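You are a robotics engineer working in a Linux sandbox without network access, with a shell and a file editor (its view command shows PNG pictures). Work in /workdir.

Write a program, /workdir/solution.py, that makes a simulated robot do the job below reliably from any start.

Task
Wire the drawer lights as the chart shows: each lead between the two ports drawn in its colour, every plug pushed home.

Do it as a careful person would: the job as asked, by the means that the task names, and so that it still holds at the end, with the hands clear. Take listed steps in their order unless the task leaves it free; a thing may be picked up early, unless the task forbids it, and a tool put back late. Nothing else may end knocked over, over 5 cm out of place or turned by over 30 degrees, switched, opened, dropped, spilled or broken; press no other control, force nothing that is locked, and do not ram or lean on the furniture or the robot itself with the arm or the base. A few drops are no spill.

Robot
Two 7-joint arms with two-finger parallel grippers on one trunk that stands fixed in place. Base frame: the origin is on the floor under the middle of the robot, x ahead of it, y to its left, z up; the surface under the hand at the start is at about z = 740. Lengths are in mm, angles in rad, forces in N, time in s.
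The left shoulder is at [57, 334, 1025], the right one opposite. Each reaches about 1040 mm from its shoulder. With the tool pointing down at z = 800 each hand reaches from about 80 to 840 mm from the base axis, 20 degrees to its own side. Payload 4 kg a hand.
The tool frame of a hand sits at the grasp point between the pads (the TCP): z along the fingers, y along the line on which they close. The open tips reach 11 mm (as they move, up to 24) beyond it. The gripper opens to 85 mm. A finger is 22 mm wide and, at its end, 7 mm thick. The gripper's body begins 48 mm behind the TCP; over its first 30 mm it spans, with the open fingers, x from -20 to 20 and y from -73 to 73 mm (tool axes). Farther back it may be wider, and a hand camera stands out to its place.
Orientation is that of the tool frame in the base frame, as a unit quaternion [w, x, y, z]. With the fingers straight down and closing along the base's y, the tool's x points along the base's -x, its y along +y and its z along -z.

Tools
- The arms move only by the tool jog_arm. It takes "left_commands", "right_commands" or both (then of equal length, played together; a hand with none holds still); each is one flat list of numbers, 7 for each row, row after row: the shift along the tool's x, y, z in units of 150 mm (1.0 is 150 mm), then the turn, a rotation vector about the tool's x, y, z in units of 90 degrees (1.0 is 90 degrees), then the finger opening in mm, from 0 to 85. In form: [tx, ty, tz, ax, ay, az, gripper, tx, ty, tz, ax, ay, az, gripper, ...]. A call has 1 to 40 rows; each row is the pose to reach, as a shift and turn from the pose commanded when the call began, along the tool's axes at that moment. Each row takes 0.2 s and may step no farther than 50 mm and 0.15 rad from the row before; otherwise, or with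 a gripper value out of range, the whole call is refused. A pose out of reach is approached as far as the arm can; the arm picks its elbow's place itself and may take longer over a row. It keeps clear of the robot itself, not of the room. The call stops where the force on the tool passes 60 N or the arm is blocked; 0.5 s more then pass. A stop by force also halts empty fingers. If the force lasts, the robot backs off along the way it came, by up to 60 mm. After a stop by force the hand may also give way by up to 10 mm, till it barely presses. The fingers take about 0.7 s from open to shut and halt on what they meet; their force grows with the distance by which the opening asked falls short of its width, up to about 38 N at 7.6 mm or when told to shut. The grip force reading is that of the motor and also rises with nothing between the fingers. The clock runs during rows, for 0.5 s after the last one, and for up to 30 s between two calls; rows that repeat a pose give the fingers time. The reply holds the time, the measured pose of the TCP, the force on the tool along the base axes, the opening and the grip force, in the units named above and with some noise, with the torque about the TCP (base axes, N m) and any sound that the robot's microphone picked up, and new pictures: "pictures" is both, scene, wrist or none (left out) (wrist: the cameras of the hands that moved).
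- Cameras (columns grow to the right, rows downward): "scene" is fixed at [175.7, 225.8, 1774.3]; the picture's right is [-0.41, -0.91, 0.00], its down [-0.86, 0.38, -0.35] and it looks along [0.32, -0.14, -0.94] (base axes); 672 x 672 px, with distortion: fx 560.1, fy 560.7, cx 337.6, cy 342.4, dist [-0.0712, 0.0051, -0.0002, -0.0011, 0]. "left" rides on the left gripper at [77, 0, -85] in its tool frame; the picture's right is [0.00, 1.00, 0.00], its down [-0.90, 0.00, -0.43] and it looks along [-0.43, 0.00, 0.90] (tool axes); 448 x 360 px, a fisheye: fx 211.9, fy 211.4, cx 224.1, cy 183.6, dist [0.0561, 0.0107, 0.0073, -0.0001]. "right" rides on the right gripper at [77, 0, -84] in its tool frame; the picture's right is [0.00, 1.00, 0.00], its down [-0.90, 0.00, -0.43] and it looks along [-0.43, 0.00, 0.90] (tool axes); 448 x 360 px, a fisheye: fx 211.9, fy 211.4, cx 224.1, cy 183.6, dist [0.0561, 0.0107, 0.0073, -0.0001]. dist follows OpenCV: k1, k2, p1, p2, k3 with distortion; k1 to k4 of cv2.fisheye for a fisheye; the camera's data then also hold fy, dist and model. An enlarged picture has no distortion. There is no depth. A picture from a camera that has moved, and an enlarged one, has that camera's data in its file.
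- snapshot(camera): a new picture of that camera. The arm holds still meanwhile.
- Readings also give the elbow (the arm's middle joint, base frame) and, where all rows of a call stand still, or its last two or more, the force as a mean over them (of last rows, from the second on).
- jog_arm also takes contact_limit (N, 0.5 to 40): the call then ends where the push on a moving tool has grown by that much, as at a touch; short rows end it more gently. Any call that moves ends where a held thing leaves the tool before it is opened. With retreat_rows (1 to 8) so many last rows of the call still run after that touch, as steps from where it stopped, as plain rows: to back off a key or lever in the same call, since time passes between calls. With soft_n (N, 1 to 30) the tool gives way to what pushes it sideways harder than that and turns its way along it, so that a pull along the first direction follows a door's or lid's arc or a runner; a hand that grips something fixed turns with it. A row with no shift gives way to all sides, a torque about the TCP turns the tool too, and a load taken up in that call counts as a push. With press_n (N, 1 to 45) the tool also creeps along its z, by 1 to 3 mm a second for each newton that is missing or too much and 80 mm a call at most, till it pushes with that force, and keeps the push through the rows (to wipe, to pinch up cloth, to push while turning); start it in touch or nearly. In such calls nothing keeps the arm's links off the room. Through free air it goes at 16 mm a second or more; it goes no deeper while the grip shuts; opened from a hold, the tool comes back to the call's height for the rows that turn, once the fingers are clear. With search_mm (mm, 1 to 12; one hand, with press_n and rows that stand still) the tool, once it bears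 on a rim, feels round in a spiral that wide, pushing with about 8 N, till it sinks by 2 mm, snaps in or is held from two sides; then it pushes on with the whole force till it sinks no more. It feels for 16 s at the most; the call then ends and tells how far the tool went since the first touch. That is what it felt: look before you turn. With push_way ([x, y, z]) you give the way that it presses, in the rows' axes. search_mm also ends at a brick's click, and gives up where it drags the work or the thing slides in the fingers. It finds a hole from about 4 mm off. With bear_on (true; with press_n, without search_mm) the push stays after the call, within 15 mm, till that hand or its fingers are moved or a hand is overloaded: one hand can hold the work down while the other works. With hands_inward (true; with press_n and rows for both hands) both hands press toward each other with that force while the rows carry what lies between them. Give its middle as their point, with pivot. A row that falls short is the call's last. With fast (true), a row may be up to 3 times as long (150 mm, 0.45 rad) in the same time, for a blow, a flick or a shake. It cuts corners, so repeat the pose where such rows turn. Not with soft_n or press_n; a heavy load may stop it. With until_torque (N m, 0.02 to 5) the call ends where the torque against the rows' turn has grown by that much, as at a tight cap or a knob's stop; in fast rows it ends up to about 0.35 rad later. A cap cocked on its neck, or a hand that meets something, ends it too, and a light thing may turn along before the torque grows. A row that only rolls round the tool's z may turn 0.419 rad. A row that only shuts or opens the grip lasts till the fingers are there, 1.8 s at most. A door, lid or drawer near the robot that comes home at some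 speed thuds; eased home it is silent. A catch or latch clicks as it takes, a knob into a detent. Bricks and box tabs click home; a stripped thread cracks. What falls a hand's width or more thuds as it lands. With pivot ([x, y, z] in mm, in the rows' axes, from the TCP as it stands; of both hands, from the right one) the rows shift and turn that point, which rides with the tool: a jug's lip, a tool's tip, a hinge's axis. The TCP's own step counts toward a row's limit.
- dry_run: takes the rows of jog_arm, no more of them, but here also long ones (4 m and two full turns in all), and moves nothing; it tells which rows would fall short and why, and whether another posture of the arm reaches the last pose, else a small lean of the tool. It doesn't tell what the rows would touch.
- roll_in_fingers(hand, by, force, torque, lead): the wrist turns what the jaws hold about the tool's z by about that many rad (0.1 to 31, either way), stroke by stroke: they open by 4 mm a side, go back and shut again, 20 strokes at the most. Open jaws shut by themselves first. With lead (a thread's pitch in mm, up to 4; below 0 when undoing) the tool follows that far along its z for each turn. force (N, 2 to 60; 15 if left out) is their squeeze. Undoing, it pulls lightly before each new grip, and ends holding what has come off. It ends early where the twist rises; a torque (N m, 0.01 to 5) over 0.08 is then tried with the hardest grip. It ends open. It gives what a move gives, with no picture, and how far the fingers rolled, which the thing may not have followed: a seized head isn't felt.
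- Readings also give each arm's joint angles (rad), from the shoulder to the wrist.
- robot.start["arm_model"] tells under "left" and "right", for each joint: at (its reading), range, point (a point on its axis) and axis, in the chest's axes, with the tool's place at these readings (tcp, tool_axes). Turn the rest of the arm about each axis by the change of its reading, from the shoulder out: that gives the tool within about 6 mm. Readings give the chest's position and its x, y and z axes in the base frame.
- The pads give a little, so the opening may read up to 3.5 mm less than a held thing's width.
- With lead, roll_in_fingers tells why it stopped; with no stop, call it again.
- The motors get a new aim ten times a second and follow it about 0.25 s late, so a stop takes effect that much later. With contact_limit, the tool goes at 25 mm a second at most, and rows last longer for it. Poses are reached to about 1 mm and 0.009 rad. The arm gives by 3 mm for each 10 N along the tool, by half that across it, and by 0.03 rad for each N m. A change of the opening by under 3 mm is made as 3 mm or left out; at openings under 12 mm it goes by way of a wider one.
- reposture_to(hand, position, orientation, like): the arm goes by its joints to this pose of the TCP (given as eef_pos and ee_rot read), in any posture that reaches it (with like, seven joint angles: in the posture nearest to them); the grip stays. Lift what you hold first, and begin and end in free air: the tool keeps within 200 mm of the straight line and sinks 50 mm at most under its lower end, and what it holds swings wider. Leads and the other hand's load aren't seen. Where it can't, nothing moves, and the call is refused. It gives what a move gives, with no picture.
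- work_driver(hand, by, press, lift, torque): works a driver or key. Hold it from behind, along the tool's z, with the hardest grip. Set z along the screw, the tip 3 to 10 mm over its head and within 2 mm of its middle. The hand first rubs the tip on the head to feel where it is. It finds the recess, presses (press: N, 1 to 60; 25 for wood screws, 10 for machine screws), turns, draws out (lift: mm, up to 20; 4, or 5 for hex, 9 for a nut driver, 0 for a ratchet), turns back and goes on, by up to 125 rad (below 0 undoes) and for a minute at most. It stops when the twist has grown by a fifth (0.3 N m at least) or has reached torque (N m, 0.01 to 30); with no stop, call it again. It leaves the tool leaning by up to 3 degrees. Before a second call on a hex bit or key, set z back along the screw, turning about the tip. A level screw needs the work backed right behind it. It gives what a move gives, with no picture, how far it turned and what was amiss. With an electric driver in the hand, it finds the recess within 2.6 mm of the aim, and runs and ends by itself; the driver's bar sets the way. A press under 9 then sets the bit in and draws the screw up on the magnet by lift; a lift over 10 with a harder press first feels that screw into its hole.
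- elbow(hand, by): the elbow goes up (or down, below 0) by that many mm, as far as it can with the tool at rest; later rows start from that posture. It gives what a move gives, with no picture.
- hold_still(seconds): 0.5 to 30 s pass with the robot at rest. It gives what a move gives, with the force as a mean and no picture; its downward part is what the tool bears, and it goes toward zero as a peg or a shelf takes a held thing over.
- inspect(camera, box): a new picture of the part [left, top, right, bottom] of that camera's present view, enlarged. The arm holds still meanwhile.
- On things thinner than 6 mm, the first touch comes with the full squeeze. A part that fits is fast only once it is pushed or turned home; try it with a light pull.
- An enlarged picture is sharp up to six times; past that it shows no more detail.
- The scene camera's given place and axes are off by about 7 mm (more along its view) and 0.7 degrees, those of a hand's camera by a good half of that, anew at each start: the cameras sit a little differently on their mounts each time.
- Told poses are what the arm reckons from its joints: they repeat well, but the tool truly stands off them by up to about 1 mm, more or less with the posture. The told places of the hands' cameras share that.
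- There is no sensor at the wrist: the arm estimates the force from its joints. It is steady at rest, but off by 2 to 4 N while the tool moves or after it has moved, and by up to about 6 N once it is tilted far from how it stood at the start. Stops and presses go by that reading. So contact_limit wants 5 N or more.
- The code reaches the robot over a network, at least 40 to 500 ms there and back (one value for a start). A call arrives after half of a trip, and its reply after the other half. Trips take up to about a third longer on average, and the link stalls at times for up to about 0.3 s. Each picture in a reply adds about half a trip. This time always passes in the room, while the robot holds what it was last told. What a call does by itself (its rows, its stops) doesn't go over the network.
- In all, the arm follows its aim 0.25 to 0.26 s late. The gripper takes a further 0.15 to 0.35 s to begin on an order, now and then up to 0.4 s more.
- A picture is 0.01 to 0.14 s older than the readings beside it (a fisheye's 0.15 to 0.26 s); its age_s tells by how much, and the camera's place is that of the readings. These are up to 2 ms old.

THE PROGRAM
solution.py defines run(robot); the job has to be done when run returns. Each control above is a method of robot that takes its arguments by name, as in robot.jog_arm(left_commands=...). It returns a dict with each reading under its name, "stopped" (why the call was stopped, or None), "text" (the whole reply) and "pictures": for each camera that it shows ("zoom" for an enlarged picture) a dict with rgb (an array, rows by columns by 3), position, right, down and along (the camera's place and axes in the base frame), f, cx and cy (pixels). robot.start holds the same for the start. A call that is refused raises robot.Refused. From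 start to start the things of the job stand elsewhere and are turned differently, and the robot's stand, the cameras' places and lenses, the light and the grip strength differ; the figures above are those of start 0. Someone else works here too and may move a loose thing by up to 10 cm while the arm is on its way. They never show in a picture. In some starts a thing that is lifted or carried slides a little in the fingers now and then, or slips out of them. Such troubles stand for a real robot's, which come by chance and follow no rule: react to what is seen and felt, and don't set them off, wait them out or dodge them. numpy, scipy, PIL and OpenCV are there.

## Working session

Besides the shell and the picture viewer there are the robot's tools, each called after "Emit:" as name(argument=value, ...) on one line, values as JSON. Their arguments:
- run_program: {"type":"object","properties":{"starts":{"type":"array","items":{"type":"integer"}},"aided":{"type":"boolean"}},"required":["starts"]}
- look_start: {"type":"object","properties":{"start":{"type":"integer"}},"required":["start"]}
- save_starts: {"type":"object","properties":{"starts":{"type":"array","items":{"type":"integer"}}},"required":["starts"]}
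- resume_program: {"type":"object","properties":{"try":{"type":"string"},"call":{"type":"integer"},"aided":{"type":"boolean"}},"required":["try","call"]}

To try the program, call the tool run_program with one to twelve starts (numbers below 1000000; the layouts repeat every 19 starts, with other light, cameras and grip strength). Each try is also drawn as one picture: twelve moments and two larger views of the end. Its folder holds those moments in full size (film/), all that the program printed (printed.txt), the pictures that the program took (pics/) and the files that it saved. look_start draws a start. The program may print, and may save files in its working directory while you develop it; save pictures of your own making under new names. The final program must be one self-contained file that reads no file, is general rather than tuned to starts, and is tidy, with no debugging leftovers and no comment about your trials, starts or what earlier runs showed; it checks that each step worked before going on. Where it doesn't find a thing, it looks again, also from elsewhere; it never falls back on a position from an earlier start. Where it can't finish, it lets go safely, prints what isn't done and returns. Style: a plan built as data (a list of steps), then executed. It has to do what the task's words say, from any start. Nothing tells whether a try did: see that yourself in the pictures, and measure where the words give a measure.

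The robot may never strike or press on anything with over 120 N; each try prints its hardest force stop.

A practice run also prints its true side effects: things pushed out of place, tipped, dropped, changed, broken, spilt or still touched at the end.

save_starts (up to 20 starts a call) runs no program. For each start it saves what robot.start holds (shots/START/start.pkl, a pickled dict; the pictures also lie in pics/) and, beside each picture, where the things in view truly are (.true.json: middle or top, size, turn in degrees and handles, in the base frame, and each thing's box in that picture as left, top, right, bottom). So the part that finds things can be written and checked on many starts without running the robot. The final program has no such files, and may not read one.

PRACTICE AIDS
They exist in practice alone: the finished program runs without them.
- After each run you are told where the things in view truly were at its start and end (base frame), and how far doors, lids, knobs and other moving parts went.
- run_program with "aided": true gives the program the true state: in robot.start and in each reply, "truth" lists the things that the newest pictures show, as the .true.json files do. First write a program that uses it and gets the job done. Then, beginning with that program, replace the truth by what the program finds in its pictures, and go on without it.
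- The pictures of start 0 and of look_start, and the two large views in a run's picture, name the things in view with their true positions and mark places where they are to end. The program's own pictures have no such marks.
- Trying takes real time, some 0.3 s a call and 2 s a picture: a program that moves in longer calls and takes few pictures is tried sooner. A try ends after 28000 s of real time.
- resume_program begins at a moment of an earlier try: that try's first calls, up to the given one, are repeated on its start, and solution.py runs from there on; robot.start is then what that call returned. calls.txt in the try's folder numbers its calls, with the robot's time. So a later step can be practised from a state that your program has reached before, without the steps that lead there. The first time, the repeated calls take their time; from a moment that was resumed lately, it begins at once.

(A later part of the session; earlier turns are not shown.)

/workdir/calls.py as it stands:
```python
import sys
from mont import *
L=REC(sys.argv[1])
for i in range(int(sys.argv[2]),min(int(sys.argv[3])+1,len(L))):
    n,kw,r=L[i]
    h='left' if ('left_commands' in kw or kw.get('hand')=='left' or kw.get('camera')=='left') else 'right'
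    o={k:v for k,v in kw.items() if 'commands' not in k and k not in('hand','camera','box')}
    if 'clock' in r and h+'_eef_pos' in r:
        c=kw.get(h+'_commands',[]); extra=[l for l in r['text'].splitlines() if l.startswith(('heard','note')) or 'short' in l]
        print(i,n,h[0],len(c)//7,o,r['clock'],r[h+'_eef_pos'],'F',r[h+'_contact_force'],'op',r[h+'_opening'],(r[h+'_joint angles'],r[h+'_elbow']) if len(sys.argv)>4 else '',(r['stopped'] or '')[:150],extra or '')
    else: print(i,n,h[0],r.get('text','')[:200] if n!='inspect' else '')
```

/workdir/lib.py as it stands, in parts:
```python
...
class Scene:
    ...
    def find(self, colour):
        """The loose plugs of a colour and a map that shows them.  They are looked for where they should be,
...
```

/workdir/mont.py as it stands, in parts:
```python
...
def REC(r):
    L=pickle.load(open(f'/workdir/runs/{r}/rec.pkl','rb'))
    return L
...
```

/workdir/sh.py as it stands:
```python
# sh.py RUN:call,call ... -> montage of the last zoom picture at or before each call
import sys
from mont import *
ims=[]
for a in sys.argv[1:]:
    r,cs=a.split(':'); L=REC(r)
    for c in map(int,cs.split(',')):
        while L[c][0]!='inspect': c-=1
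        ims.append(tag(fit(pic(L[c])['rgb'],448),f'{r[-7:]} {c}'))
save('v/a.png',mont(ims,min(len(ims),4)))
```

View /workdir/v/a.png

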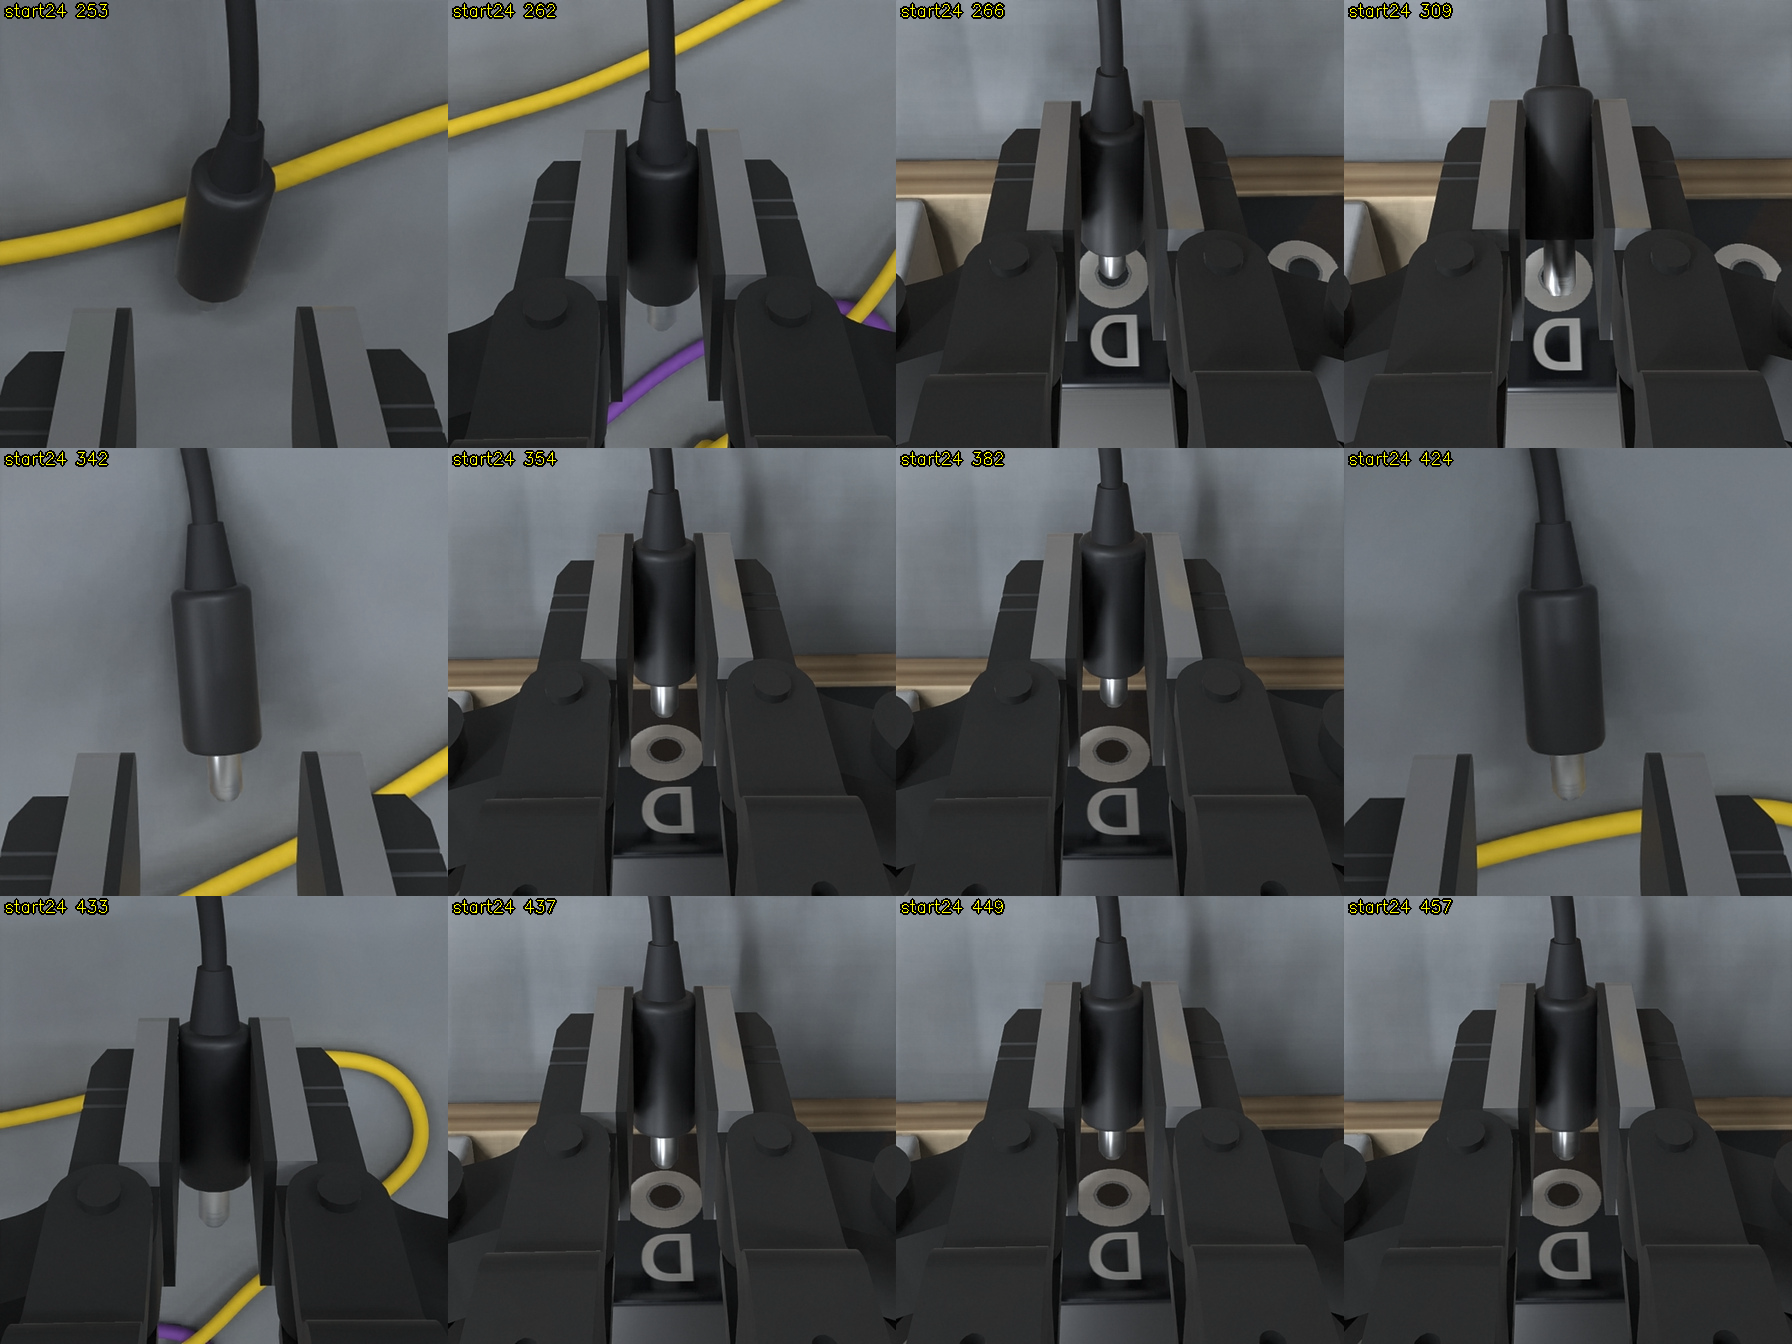

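```bash
cd /workdir; cat > t13.py <<'E'
import re,glob,sys,numpy as np
AIMS = ((0.0, 1.0), (0.0, 2.8), (0.0, -0.8), (1.5, 1.5), (-1.5, 1.5), (0.0, 4.5))
def nums(s): return [float(x) for x in re.findall(r'-?\d+\.?\d*(?:e-?\d+)?',s)]
rows=[]
for f in sorted(sum((glob.glob(f'runs/{r}_start*/dev.txt') for r in sys.argv[1:]),[])):
    cur=None
    for l in open(f):
        call=l[1:l.find(']')]; l=l[l.find(']')+1:]
        if l.startswith('  take'):
            cur=dict(run=f[5:16],call=call,col=l.split()[1],aims=0,pushes=[],arm='L' if ' left ' in l else 'R')
        elif cur is None: continue
        elif l.startswith('   plug'):
            n=nums(l); cur.update(rise=n[4],q=n[5],over=n[-1])
        elif l.startswith('   in hand'):
            n=nums(l); cur.update(held=n[:3],ax=n[3:6],hq=n[9])
        elif l.startswith('   hole off'): cur['aims']+=1; cur['pushes'].append([])
        elif l.startswith('   push') and cur['pushes']:
            n=nums(l); cur['pushes'][-1].append(n[:7])
        elif l.startswith('   eased') and cur['aims']:
            n=nums(l); cur['z']=n[2]+AIMS[cur['aims']-1][1]; cur['y']=n[1]+AIMS[cur['aims']-1][0]; cur['d']=n[0]; rows.append(cur); cur=None
print(len(rows))
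flat=[r for r in rows if abs(r['ax'][2])<0.03]
for c in sorted({r['col'] for r in rows}):
    z=[r['z'] for r in flat if r['col']==c]; print(c,len(z),np.mean(z).round(2),np.std(z).round(2),np.min(z),np.max(z),'depth',np.mean([r['d'] for r in flat if r['col']==c]).round(1))
for r in sorted(rows,key=lambda r:r['rise']):
    if r not in flat or r['aims']>1: print(r['run'],r['call'],r['col'],r['arm'],'rise',r['rise'],'over',r['over'],'q',r['q'],r['hq'],'axis',round(-np.degrees(np.arcsin(r['ax'][2])),1),'aims',r['aims'],'z',round(r['z'],1),'d',r['d'],'F',r['pushes'][-1][-1][0],'first',r['pushes'][0][0][1:4])
E
python t13.py 021 022
```

```text
197
black 27 -0.25 0.7 -2.1 1.2999999999999998 depth 9.1
blue 24 -0.07 0.46 -0.8999999999999999 1.5 depth 9.0
green 21 -0.0 0.39 -0.8 0.6 depth 9.1
orange 26 -0.12 0.52 -1.4 1.2 depth 9.1
purple 26 -0.13 0.5 -1.2999999999999998 0.7 depth 9.1
red 24 -0.26 0.55 -1.4 1.0999999999999999 depth 9.3
yellow 28 -0.28 0.54 -1.5 0.8 depth 9.3
022_start21 178 orange L rise -9.6 over 1.8 q 1.0 1.0 axis -9.8 aims 1 z -0.2 d 9.9 F 27.0 first [4.0, -0.3, -1.1]
022_start21 584 green R rise -7.6 over 1.4 q 1.0 1.0 axis -7.9 aims 1 z -0.3 d 8.7 F 20.0 first [3.9, -0.2, -1.2]
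022_start22 384 purple R rise -6.5 over 1.6 q 1.0 1.0 axis -6.5 aims 1 z 0.6 d 9.0 F 20.0 first [4.2, -0.4, -0.3]
021_start6/ 486 blue R rise -5.9 over 1.8 q 1.0 1.0 axis -5.9 aims 1 z 0.8 d 8.8 F 20.0 first [4.3, -0.1, -0.3]
022_start31 586 green R rise -5.4 over 1.1 q 1.0 1.0 axis -5.4 aims 1 z -0.3 d 9.3 F 34.0 first [2.2, 0.4, -1.2]
022_start33 599 green R rise -5.4 over 1.6 q 1.0 1.0 axis -5.4 aims 1 z 0.6 d 9.0 F 34.0 first [1.9, 0.7, -0.8]
021_start7/ 633 green R rise -5.3 over 0.9 q 1.0 1.0 axis -5.1 aims 1 z 0.9 d 8.4 F 20.0 first [4.0, -0.0, -0.0]
022_start19 608 green R rise -5.1 over 1.1 q 1.0 1.0 axis -5.4 aims 1 z 0.4 d 9.3 F 27.0 first [3.3, 0.2, -0.0]
021_start6/ 624 green R rise -4.9 over 1.4 q 1.0 1.0 axis -4.9 aims 1 z 0.2 d 9.2 F 27.0 first [3.4, -0.2, -0.9]
022_start22 527 blue R rise -4.9 over 2.3 q 1.0 1.0 axis -4.9 aims 2 z 1.1 d 8.2 F 27.0 first [0.5, 0.4, -0.5]
022_start21 549 red L rise -4.4 over 1.3 q 1.0 1.0 axis -4.4 aims 1 z 0.2 d 8.9 F 20.0 first [3.9, -0.3, -0.7]
022_start30 277 black R rise -4.3 over 1.1 q 1.0 0.67 axis -4.4 aims 1 z 0.8 d 9.0 F 20.0 first [6.3, 0.0, -0.1]
022_start29 596 red L rise -4.2 over 1.2 q 1.0 1.0 axis -4.4 aims 1 z 0.4 d 8.6 F 20.0 first [4.5, -0.2, -0.6]
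022_start27 489 blue L rise -4.1 over 0.1 q 1.0 1.0 axis -3.9 aims 1 z -0.5 d 9.4 F 20.0 first [4.7, -0.2, -1.0]
022_start33 562 red L rise -4.1 over 0.4 q 1.0 1.0 axis -4.0 aims 1 z -0.6 d 9.9 F 27.0 first [4.3, -0.2, -1.4]
022_start23 552 blue R rise -3.9 over 1.2 q 1.0 1.0 axis -4.0 aims 1 z 0.6 d 8.8 F 20.0 first [3.8, 0.1, -0.3]
021_start7/ 597 red L rise -3.8 over 1.8 q 1.0 1.0 axis -3.6 aims 1 z 0.4 d 9.1 F 27.0 first [3.7, -0.1, -0.7]
022_start20 150 orange L rise -3.8 over 0.9 q 1.0 1.0 axis -3.8 aims 1 z -0.2 d 9.6 F 27.0 first [3.6, -0.1, -0.9]
022_start27 665 green R rise -3.8 over 1.4 q 1.0 1.0 axis -4.1 aims 1 z 0.0 d 9.3 F 27.0 first [3.4, -0.3, -0.9]
022_start30 313 purple L rise -0.8 over 0.1 q 1.0 1.0 axis -6.0 aims 1 z -1.6 d 11.3 F 27.0 first [4.1, -1.0, -2.2]
022_start32 513 red L rise -0.4 over -0.0 q 1.0 1.0 axis -0.0 aims 2 z 1.1 d 8.7 F 27.0 first [0.8, 0.2, -0.8]
022_start19 246 black R rise 0.2 over 0.7 q 1.0 1.0 axis -0.2 aims 2 z 1.3 d 7.8 F 27.0 first [0.7, -0.1, -0.3]
022_start24 418 black R rise 4.7 over 1.7 q 0.93 0.96 axis 5.0 aims 3 z -2.1 d 9.2 F 27.0 first [3.9, 0.0, -5.2]
```

```bash
cd /workdir; grep -E '^\[(3[0-9][0-9]|6[0-9][0-9])\]' runs/022_start29/dev.txt | grep -vE 'push|eased|grasp z|first' | cut -c1-330 | awk '{c=substr($1,2,3)+0} (c>=315&&c<=365)||(c>=620&&c<=680)'; python calls.py 022_start29 334 345; python calls.py 022_start29 644 655; python sh.py 022_start29:320,336,347,625,636,646,656,662
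```

```text
[317]   plug [562.6  54.  745.8] 0.8 0.2 1.0 [ 0. 12.] over table -0.3
[323]   opening 12.8 held [-2.8 -0.4 22.1] [-1.     0.004  0.006] [0.1 0.4 0.4]
[326]   in hand [-3.   0.2 22. ] [-1.     0.     0.006] tip [-24.6   0.2  22.2] 1.0 12.8
[331]   in hand [-0.9  0.1 22.2] [-1.    -0.005  0.007] tip [-22.5  -0.   22.3] 1.0 12.1
[331]   hole off [ 0.    0.23 -0.07] [0.67]
[338]   in hand [-0.7  0.1 22.2] [-1.    -0.007  0.008] tip [-22.3  -0.1  22.4] 1.0 12.1
[338]   hole off [ 0.    0.24 -0.23] [0.63]
[344]   home? yellow [ 3.2 -0.1  0. ] 0.05
[347]   home? yellow [-10.   -0.5   0. ] 0.32
[350]  find yellow 136 [(469.0, 129.0, -100, 1.33, 0.0, 0.0)]
[351]  take yellow  [469. 129. 746.] left [-100.    0.   -0.] port 7 cost 2 clock 802.0 [(470.0, 132.0, 1190.0, -100.0, 0.0, 0.0), (554.0, 241.0, 1190.0, -0.0, 0.0, -0.0), (554.0, 241.0, 1060.0, -0.0, 0.0, -0.0), (653.0, 65.0, 870.0, -0.0, 0.0, -0.0)]
[357]   plug [468.5 128.2 745.9] -104.4 0.8 1.0 [0. 1.] over table -0.1
[363]   opening 12.8 held [-3.2  0.6 19. ] [-1.    -0.003 -0.006] [-0.4  0.1  0.4]
[624]   home? red [0.3 0.1 0. ] 1.0
[624] STEP making room for the green lead
[631]  find green -333 [(629.0, -309.0, -10, 1.35, 0.0, 52.0), (623.0, -358.0, -10, 1.35, 0.0, 42.0)]
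[632]  take green  [ 623. -358.  746.] right [-10.   0.   8.] port 9 cost 10 clock 1462.3 [(574.0, -357.0, 1190.0, -10.0, 0.0, 0.0), (524.0, 127.0, 1190.0, -0.0, 17.0, 17.0), (524.0, 127.0, 1060.0, -0.0, 11.0, 11.0), (653.0, -21.0, 870.0, -0.0, 0.0, 8.0)]
[638]   plug [ 621.  -358.1  746.4] -11.2 -0.5 1.0 [ 0. 89.] over table 0.3
[644]   opening 12.8 held [-2.5  0.3 21.8] [-1.    -0.001  0.001] [ 0.5 -0.5  0.2]
[647]   in hand [-1.7  0.3 21.9] [-1.     0.001  0.001] tip [-23.3   0.3  21.9] 1.0 12.8
[651]  find green -333 [(631.0, -307.0, 0, 1.35, 0.0, 41.0), (621.0, -389.0, -10, 1.35, 0.0, 80.0)]
[652]  take green  [ 621. -389.  746.] right [-10.   0.   8.] port 9 cost 13 clock 1496.5 [(574.0, -389.0, 1190.0, -10.0, 8.0, 1.0), (524.0, 127.0, 1190.0, -0.0, 17.0, 17.0), (524.0, 127.0, 1060.0, -0.0, 11.0, 11.0), (653.0, -21.0, 870.0, -0.0, 0.0, 8.0)]
[658]   plug [ 619.5 -389.7  746.1] -10.3 -0.5 1.0 [ 0. 92.] over table -0.0
[664]   opening 12.8 held [-2.6 -0.4 21.7] [-1.    -0.009 -0.   ] [0.6 0.3 0.1]
[667]   in hand [-2.   0.4 21.8] [-1.     0.001  0.   ] tip [-23.6   0.4  21.8] 1.0 12.8
[673]   in hand [-2.   0.3 21.8] [-1.     0.001  0.   ] tip [-23.6   0.3  21.8] 1.0 12.8
[673]   hole off [-0.   -0.22 -0.02] [0.93]
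334 jog_arm l 8 {} 772.8 [681.2, 280.2, 797.1] F [-22.5, -0.9, 7.8] op 12.1   
335 jog_arm l 7 {} 774.9 [676.1, 280.3, 796.5] F [-0.6, 0.4, 0.2] op 12.1   
336 jog_arm l 3 {'contact_limit': 12.0} 776.4 [669.7, 280.3, 796.1] F [0.9, -0.7, 0.1] op 12.1   
337 hold_still r 0 {'seconds': 0.7} 777.8 [398.5, -400.0, 1038.1] F [-0.2, -2.0, 0.5] op 22.3   
338 inspect l 
339 jog_arm l 4 {'contact_limit': 12.0} 780.2 [678.8, 281.0, 798.4] F [0.1, -0.7, 0.3] op 0.0  stopped in row 4 (left hand): the held thing left the tool; the commanded pose is now the measured one 
340 jog_arm l 3 {} 782.2 [678.9, 281.0, 798.5] F [0.1, -0.7, 0.4] op 23.9   
341 jog_arm l 13 {'contact_limit': 9.0} 790.3 [679.0, 281.1, 980.7] F [0.4, 0.0, 0.5] op 23.9   
342 jog_arm l 5 {} 792.1 [717.7, 280.1, 855.8] F [0.0, 1.0, 0.1] op 20.0   
343 hold_still r 0 {'seconds': 0.7} 793.6 [398.5, -400.0, 1038.0] F [-1.0, -1.9, 0.8] op 22.3   
344 inspect l 
345 jog_arm l 5 {} 796.0 [717.8, 325.7, 856.6] F [0.6, -0.8, 0.0] op 20.0   
644 jog_arm r 3 {} 1480.6 [618.6, -357.9, 768.2] F [0.7, -1.9, -0.2] op 12.8   
645 jog_arm r 12 {'contact_limit': 12.0} 1483.8 [618.1, -357.3, 819.8] F [-1.6, -1.8, 0.0] op 12.8   
646 hold_still r 0 {'seconds': 0.7} 1485.3 [618.1, -357.3, 819.4] F [-1.3, -1.9, -0.2] op 12.8   
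647 inspect r 
648 jog_arm r 40 {'contact_limit': 12.0} 1493.5 [601.8, -357.2, 995.5] F [-2.7, -0.7, 0.9] op 0.0  stopped in row 13 (right hand): the held thing left the tool; the commanded pose is now the measured one ['heard: thud']
649 jog_arm r 3 {} 1494.9 [578.0, -334.0, 985.1] F [-1.3, -2.0, 0.5] op 20.0   
650 hold_still r 0 {'seconds': 0.7} 1496.5 [578.2, -333.8, 984.8] F [-1.5, -1.8, 0.5] op 20.0   
651 inspect r 
652 dry_run r every row is in reach
653 jog_arm r 4 {} 1499.3 [627.3, -334.5, 865.0] F [-1.2, -2.4, 0.9] op 20.0   
654 hold_still r 0 {'seconds': 0.7} 1500.8 [627.6, -334.5, 865.0] F [-0.8, -2.3, 0.6] op 20.0   
655 inspect r 
```

View /workdir/v/a.png

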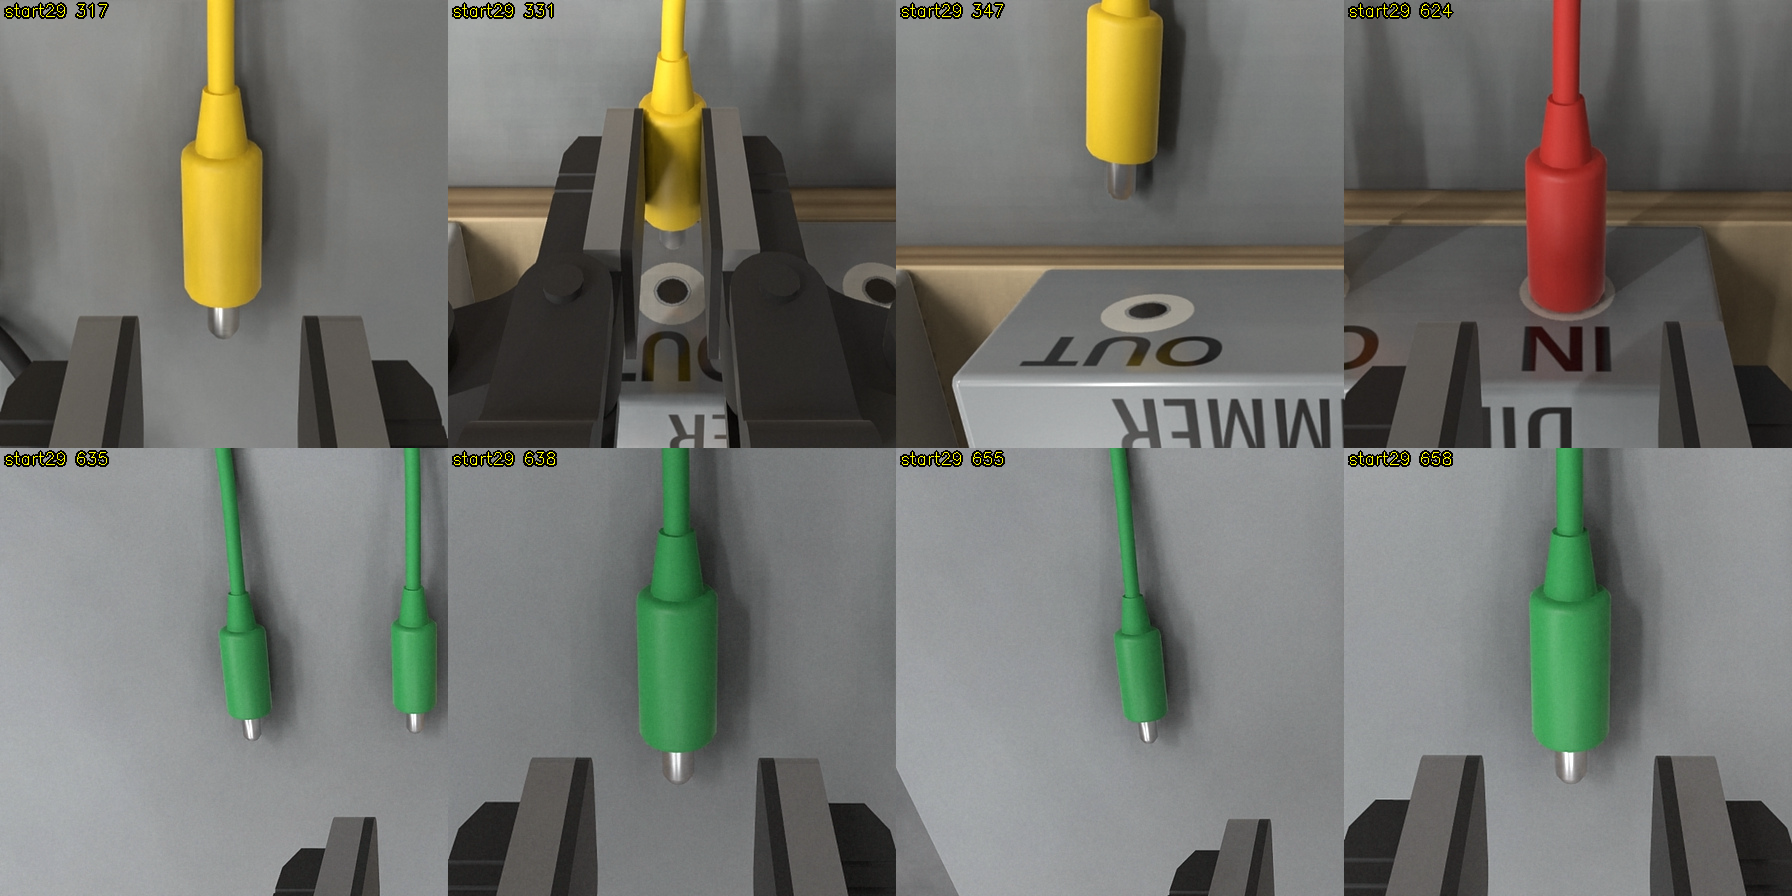

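```bash
cd /workdir; grep -E 'take|loose|STEP|laid|: the|find' runs/022_start30/dev.txt | cut -c1-260 | awk '{c=substr($1,2)+0} c<=700'; grep -h 'grasp z' runs/022_start*/dev.txt | awk '{z=$4; if (z>767.2) s++; n++} END {print s, n}'
```

```text
[0] STEP readying the arms
[8] STEP finding the ports with the left hand
[50] STEP finding the ports with the right hand
[90] STEP reading the chart
[93] STEP finding the leads
[107] loose [('red', 587.0, 419.0, 0), ('red', 583.0, 465.0, 0), ('orange', 655.0, 218.0, 10), ('orange', 662.0, 174.0, 0), ('blue', 592.0, 307.0, -10), ('blue', 588.0, 261.0, -10), ('yellow', 629.0, 31.0, 0), ('yellow', 632.0, -15.0, 0), ('purple', 633.0, 82.
[107] STEP making room for the orange lead
[114]  find red 442 [(583.0, 465.0, 0, 1.34, 0.0, 22.0), (587.0, 418.0, 0, 1.34, 0.0, 26.0)]
[115]  take red  [587. 418. 746.] left [-0.  0.  0.] port None cost 5 clock 192.9 [(575.0, 419.0, 1190.0, -0.0, 8.0, 1.0), (625.0, 538.0, 1190.0, -0.0, 15.0, 5.0), (625.0, 538.0, 820.0, -0.0, 0.0, 0.0)]
[132]   laid down [625. 538. 768.] 0 meant [625. 538. 820.]
[140] STEP the first orange plug
[143]  find orange 197 [(655.0, 218.0, 10, 1.34, 0.0, 5.0), (662.0, 174.0, 0, 1.34, 0.0, 34.0)]
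[144]  take orange  [655. 218. 746.] left [10.  0. -0.] port 0 cost 2 clock 277.8 [(575.0, 218.0, 1190.0, 10.0, 7.0, -3.0), (570.0, 375.0, 1190.0, -0.0, 0.0, 0.0), (570.0, 375.0, 1060.0, -0.0, 0.0, 0.0), (654.0, 474.0, 870.0, -0.0, 0.0, -0.0)]
[172] STEP the second orange plug
[175]  find orange 375 [(510.0, 349.0, -80, 1.35, 0.0, 1.0), (539.0, 534.0, 150, 0.88, 3.0, 84.0)]
[176]  take orange  [510. 349. 746.] left [-80.   0.  -0.] port 1 cost -3 clock 365.3 [(654.0, 399.0, 870.0, -0.0, 0.0, -0.0)]
[204] STEP making room for the black lead
[211]  find green -309 [(578.0, -337.0, -30, 1.34, 0.0, 63.0), (617.0, -281.0, -20, 1.32, 0.0, 29.0)]
[212]  take green  [ 617. -281.  746.] right [-20.   0.   0.] port None cost 9 clock 433.6 [(575.0, -280.0, 1190.0, -20.0, 7.0, 4.0), (625.0, -362.0, 1190.0, -0.0, 16.0, -1.0), (625.0, -362.0, 820.0, -0.0, 0.0, 0.0)]
[231]   laid down [ 625. -362.  768.] 0 meant [ 625. -362.  820.]
[239] STEP the first black plug
[242]  find black -284 [(490.0, -261.0, 100, 1.33, 0.0, 0.0), (611.0, -309.0, 30, 1.25, 0.0, 0.0)]
[243]  take black  [ 611. -309.  746.] right [30.  0.  0.] port 13 cost -1 clock 519.3 [(575.0, -310.0, 1190.0, 30.0, 7.0, -4.0), (525.0, -147.0, 1190.0, -0.0, 0.0, 0.0), (525.0, -147.0, 1060.0, -0.0, 0.0, 0.0), (654.0, -292.0, 870.0, -0.0, 0.0, 0.0)]
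[273] STEP the second black plug
[276]  find black -147 [(521.0, -191.0, 130, 1.27, 0.0, 4.0), (567.0, -302.0, -90, 0.86, 0.0, 80.0)]
[277]  take black  [ 521. -191.  746.] right [130.   0.   0.] port 11 cost 5 clock 610.6 [(654.0, -153.0, 870.0, -0.0, 0.0, 0.0)]
[305] STEP making room for the purple lead
[308] STEP the first purple plug
[312]  find purple 91 [(610.0, 102.0, -50, 1.35, 0.0, 162.0), (622.0, 122.0, -60, 1.32, 0.0, 151.0)]
[313]  take purple  [622. 122. 746.] left [-60.   6. -16.] port 10 cost 44 clock 679.9 [(575.0, 127.0, 1190.0, -60.0, 6.0, 5.0), (540.0, -151.0, 1190.0, -0.0, 23.0, -23.0), (540.0, -151.0, 1060.0, -0.0, 11.0, -11.0), (651.0, -106.0, 870.0, -0.0, 6.0, -16.0)]
[343] STEP the second purple plug
[347]  find purple -151 [(481.0, -179.0, -80, 1.32, 0.0, 126.0)]
[348]  take purple  [ 481. -179.  746.] right [-80.   0.   0.] port 12 cost 12 clock 780.2 [(654.0, -225.0, 870.0, -0.0, 0.0, 0.0)]
[362] the second purple plug: the fingers shut to 0 mm, not on the purple plug alone
[367]  find purple -179 [(492.0, -206.0, -90, 1.35, 0.0, 125.0)]
[368]  take purple  [ 492. -206.  746.] right [-90.   0.   0.] port 12 cost 12 clock 821.3 [(654.0, -225.0, 870.0, -0.0, 0.0, 0.0)]
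[395] STEP making room for the yellow lead
[399] STEP the first yellow plug
[402]  find yellow 9 [(632.0, -15.0, 0, 1.35, 0.0, 1.0), (629.0, 31.0, 0, 1.35, 0.0, 4.0)]
[403]  take yellow  [629.  31. 746.] left [-0.  0. -0.] port 4 cost 1 clock 888.5 [(575.0, 31.0, 1190.0, -0.0, 14.0, -8.0), (540.0, 69.0, 1190.0, -0.0, 7.0, -4.0), (540.0, 69.0, 1060.0, -0.0, 0.0, -0.0), (654.0, 229.0, 870.0, -0.0, 0.0, -0.0)]
[430] STEP the second yellow plug
[433]  find yellow 70 [(483.0, 65.0, -100, 1.35, 0.0, 0.0), (575.0, 243.0, -30, 0.88, 0.0, 213.0)]
[434]  take yellow  [483.  65. 746.] left [-100.    0.   -8.] port 7 cost 5 clock 971.6 [(654.0, 17.0, 870.0, -0.0, 0.0, -8.0)]
[462] STEP making room for the blue lead
[465] STEP the first blue plug
[468]  find blue 285 [(588.0, 262.0, -10, 1.34, 0.0, 17.0), (593.0, 307.0, -10, 1.33, 0.0, 8.0)]
[469]  take blue  [593. 307. 746.] left [-10.   0.  -0.] port 5 cost 1 clock 1037.6 [(575.0, 307.0, 1190.0, -10.0, 8.0, 1.0), (540.0, -9.0, 1190.0, -0.0, 13.0, -9.0), (540.0, -9.0, 1060.0, -0.0, 0.0, -0.0), (654.0, 151.0, 870.0, -0.0, 0.0, -0.0)]
[499] STEP the second blue plug
[503]  find blue -8 [(483.0, -10.0, -100, 1.35, 0.0, 1.0)]
[504]  take blue  [483. -10. 746.] right [-100.    0.    8.] port 8 cost 5 clock 1137.8 [(654.0, -30.0, 870.0, -0.0, 0.0, 8.0)]
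[533] STEP making room for the red lead
[537] STEP the first red plug
[540]  find red 565 [(629.0, 536.0, 10, 1.35, 0.0, 53.0), (618.0, 592.0, 10, 1.32, 0.0, 36.0)]
[541]  take red  [618. 592. 746.] left [10.  0. -0.] port 2 cost 0 clock 1209.2 [(575.0, 591.0, 1190.0, 10.0, 15.0, 5.0), (540.0, 195.0, 1190.0, -0.0, 0.0, -0.0), (540.0, 195.0, 1060.0, -0.0, 0.0, -0.0), (654.0, 354.0, 870.0, -0.0, 0.0, -0.0)]
[570] STEP the second red plug
[573]  find red 195 [(480.0, 195.0, -100, 1.33, 0.0, 1.0)]
[574]  take red  [480. 195. 746.] left [-100.    0.   -0.] port 3 cost 1 clock 1308.2 [(654.0, 274.0, 870.0, -0.0, 0.0, -0.0)]
[601] STEP making room for the green lead
[604] STEP the first green plug
[608]  find green -308 [(481.0, -286.0, -150, 1.35, 0.0, 0.0), (501.0, -329.0, -130, 1.32, 0.0, 3.0)]
[609]  take green  [ 481. -286.  746.] right [-150.    0.    0.] port 9 cost 10 clock 1376.5 [(483.0, -285.0, 1190.0, -150.0, -0.0, 0.0), (540.0, 90.0, 1190.0, -0.0, 18.0, 16.0), (540.0, 90.0, 1060.0, -0.0, 6.0, 5.0), (654.0, -70.0, 870.0, -0.0, 0.0, 0.0)]
[625] the first green plug: the right arm met something on its way to [654. -70. 870.]
[628]   laid down [ 487. -286.  768.] -150 meant [ 604. -362.  820.]
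[636]  find green -328 [(444.0, -293.0, -130, 1.33, 0.0, 2.0), (548.0, -364.0, -110, 1.31, 0.0, 22.0), (555.0, -248.0, -10, 0.91, 0.0, 175.0)]
[637]  take green  [ 444. -293.  746.] right [-130.    0.    0.] port 9 cost 9 clock 1455.3 [(446.0, -291.0, 1190.0, -130.0, -0.0, 0.0), (540.0, 90.0, 1190.0, -0.0, 18.0, 16.0), (540.0, 90.0, 1060.0, -0.0, 6.0, 5.0), (654.0, -70.0, 870.0, -0.0, 0.0, 0.0)]
[652] the first green plug: the right arm met something on its way to [654. -70. 870.]
[655]   laid down [ 447. -288.  768.] -130 meant [ 625. -382.  820.]
[663]  find green -324 [(497.0, -356.0, -140, 1.34, 0.0, 17.0), (416.0, -293.0, -100, 1.31, 0.0, 34.0), (556.0, -259.0, -40, 0.97, 0.0, 101.0), (559.0, -277.0, -90, 0.88, 0.0, 58.0)]
[664]  take green  [ 416. -293.  746.] right [-100.    0.    0.] port 9 cost 9 clock 1529.5 [(416.0, -290.0, 1190.0, -100.0, -0.0, 0.0), (540.0, 90.0, 1190.0, -0.0, 18.0, 16.0), (540.0, 90.0, 1060.0, -0.0, 6.0, 5.0), (654.0, -70.0, 870.0, -0.0, 0.0, 0.0)]
[680] the first green plug: the right arm met something on its way to [654. -70. 870.]
[683]   laid down [ 422. -289.  769.] -101 meant [ 604. -362.  820.]
[691]  find green -319 [(478.0, -348.0, -150, 1.35, 0.0, 10.0), (413.0, -291.0, -80, 1.33, 0.0, 44.0), (553.0, -262.0, -50, 0.93, 0.0, 117.0)]
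[692]  take green  [ 478. -348.  746.] right [-150.    0.   24.] port 6 cost 17 clock 1601.1 [(480.0, -346.0, 1190.0, -150.0, -0.0, 0.0), (540.0, -75.0, 1190.0, -0.0, 7.0, 4.0), (540.0, -75.0, 1060.0, -0.0, 0.0, 0.0), (654.0, 77.0, 870.0, -0.0, 0.0, 24.0)]
83 209
```

```bash
cd /workdir; ls runs/022_start30 runs/022_start30/film; cat mont.py; python - <<'E'
from mont import *
L=REC('022_start30')
print([i for i,(n,k,r) in enumerate(L) if n=='inspect' and abs(k['box'][2]-k['box'][0]-220)<1 and k['box'][1]<1][:70])
E
```

```text
runs/022_start30:
calls.txt
dev.txt
film
film.png
pics
printed.txt
rec.pkl
solution.py
states.pkl

runs/022_start30/film:
00_0s.png
01_59s.png
02_110s.png
03_238s.png
04_385s.png
05_598s.png
06_831s.png
07_1036s.png
08_1322s.png
09_1802s.png
10_2227s.png
11_2668s.png
import sys,pickle,numpy as np,cv2
def mont(ims,cols):
    h=max(i.shape[0] for i in ims); w=max(i.shape[1] for i in ims)
    rows=(len(ims)+cols-1)//cols
    o=np.zeros((rows*h,cols*w,3),np.uint8)
    for k,i in enumerate(ims):
        o[k//cols*h:k//cols*h+i.shape[0],k%cols*w:k%cols*w+i.shape[1]]=i
    return o
def save(n,im): cv2.imwrite(n,im[...,::-1])
def load(n): return cv2.imread(n)[...,::-1].copy()
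def S(i): return pickle.load(open(f'/workdir/shots/{i}/start.pkl','rb'))
import glob
def lastrun():
    return sorted(glob.glob('/workdir/runs/*'),key=lambda s:int(s.split('/')[-1].split('_')[0]))[-1]
def LOG(r=None): return pickle.load(open((r or lastrun())+'/log.pkl','rb'))
def fit(im,w=448): return cv2.resize(im,(w,int(im.shape[0]*w/im.shape[1])),interpolation=cv2.INTER_AREA)
def REC(r):
    L=pickle.load(open(f'/workdir/runs/{r}/rec.pkl','rb'))
    return L
def pic(e,k='zoom'):
    p=dict(e[2]['pictures'][k]); p['rgb']=cv2.imdecode(p['rgb'],1); return p
def tag(im,t):
    im=im.copy(); cv2.putText(im,str(t),(4,16),0,.55,(0,0,0),3); cv2.putText(im,str(t),(4,16),0,.55,(255,255,0),1); return im
import re
def mounts(r):
    txt=open(f'/workdir/runs/{r}/dev.txt').read()
    return {h:np.array([float(x) for x in m.split()]) for h,m in re.findall(r'(left|right) mount \[(.*?)\]',txt)}
[47, 87, 97, 100, 104, 107, 111, 114, 137, 140, 143, 175, 208, 211, 236, 239, 242, 276, 308, 312, 347, 367, 399, 402, 433, 465, 468, 503, 537, 540, 573, 604, 608, 633, 636, 660, 663, 688, 691, 714, 717, 742, 745, 768, 771, 796, 799, 823, 826, 851, 854, 866, 891, 894, 919, 922, 948, 951, 987, 1086, 1089]
```

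```bash
cd /workdir; python sh.py 022_start30:107,211,236,242,276,347,367,604,608,633,660,714
```

```text
(no output)
```

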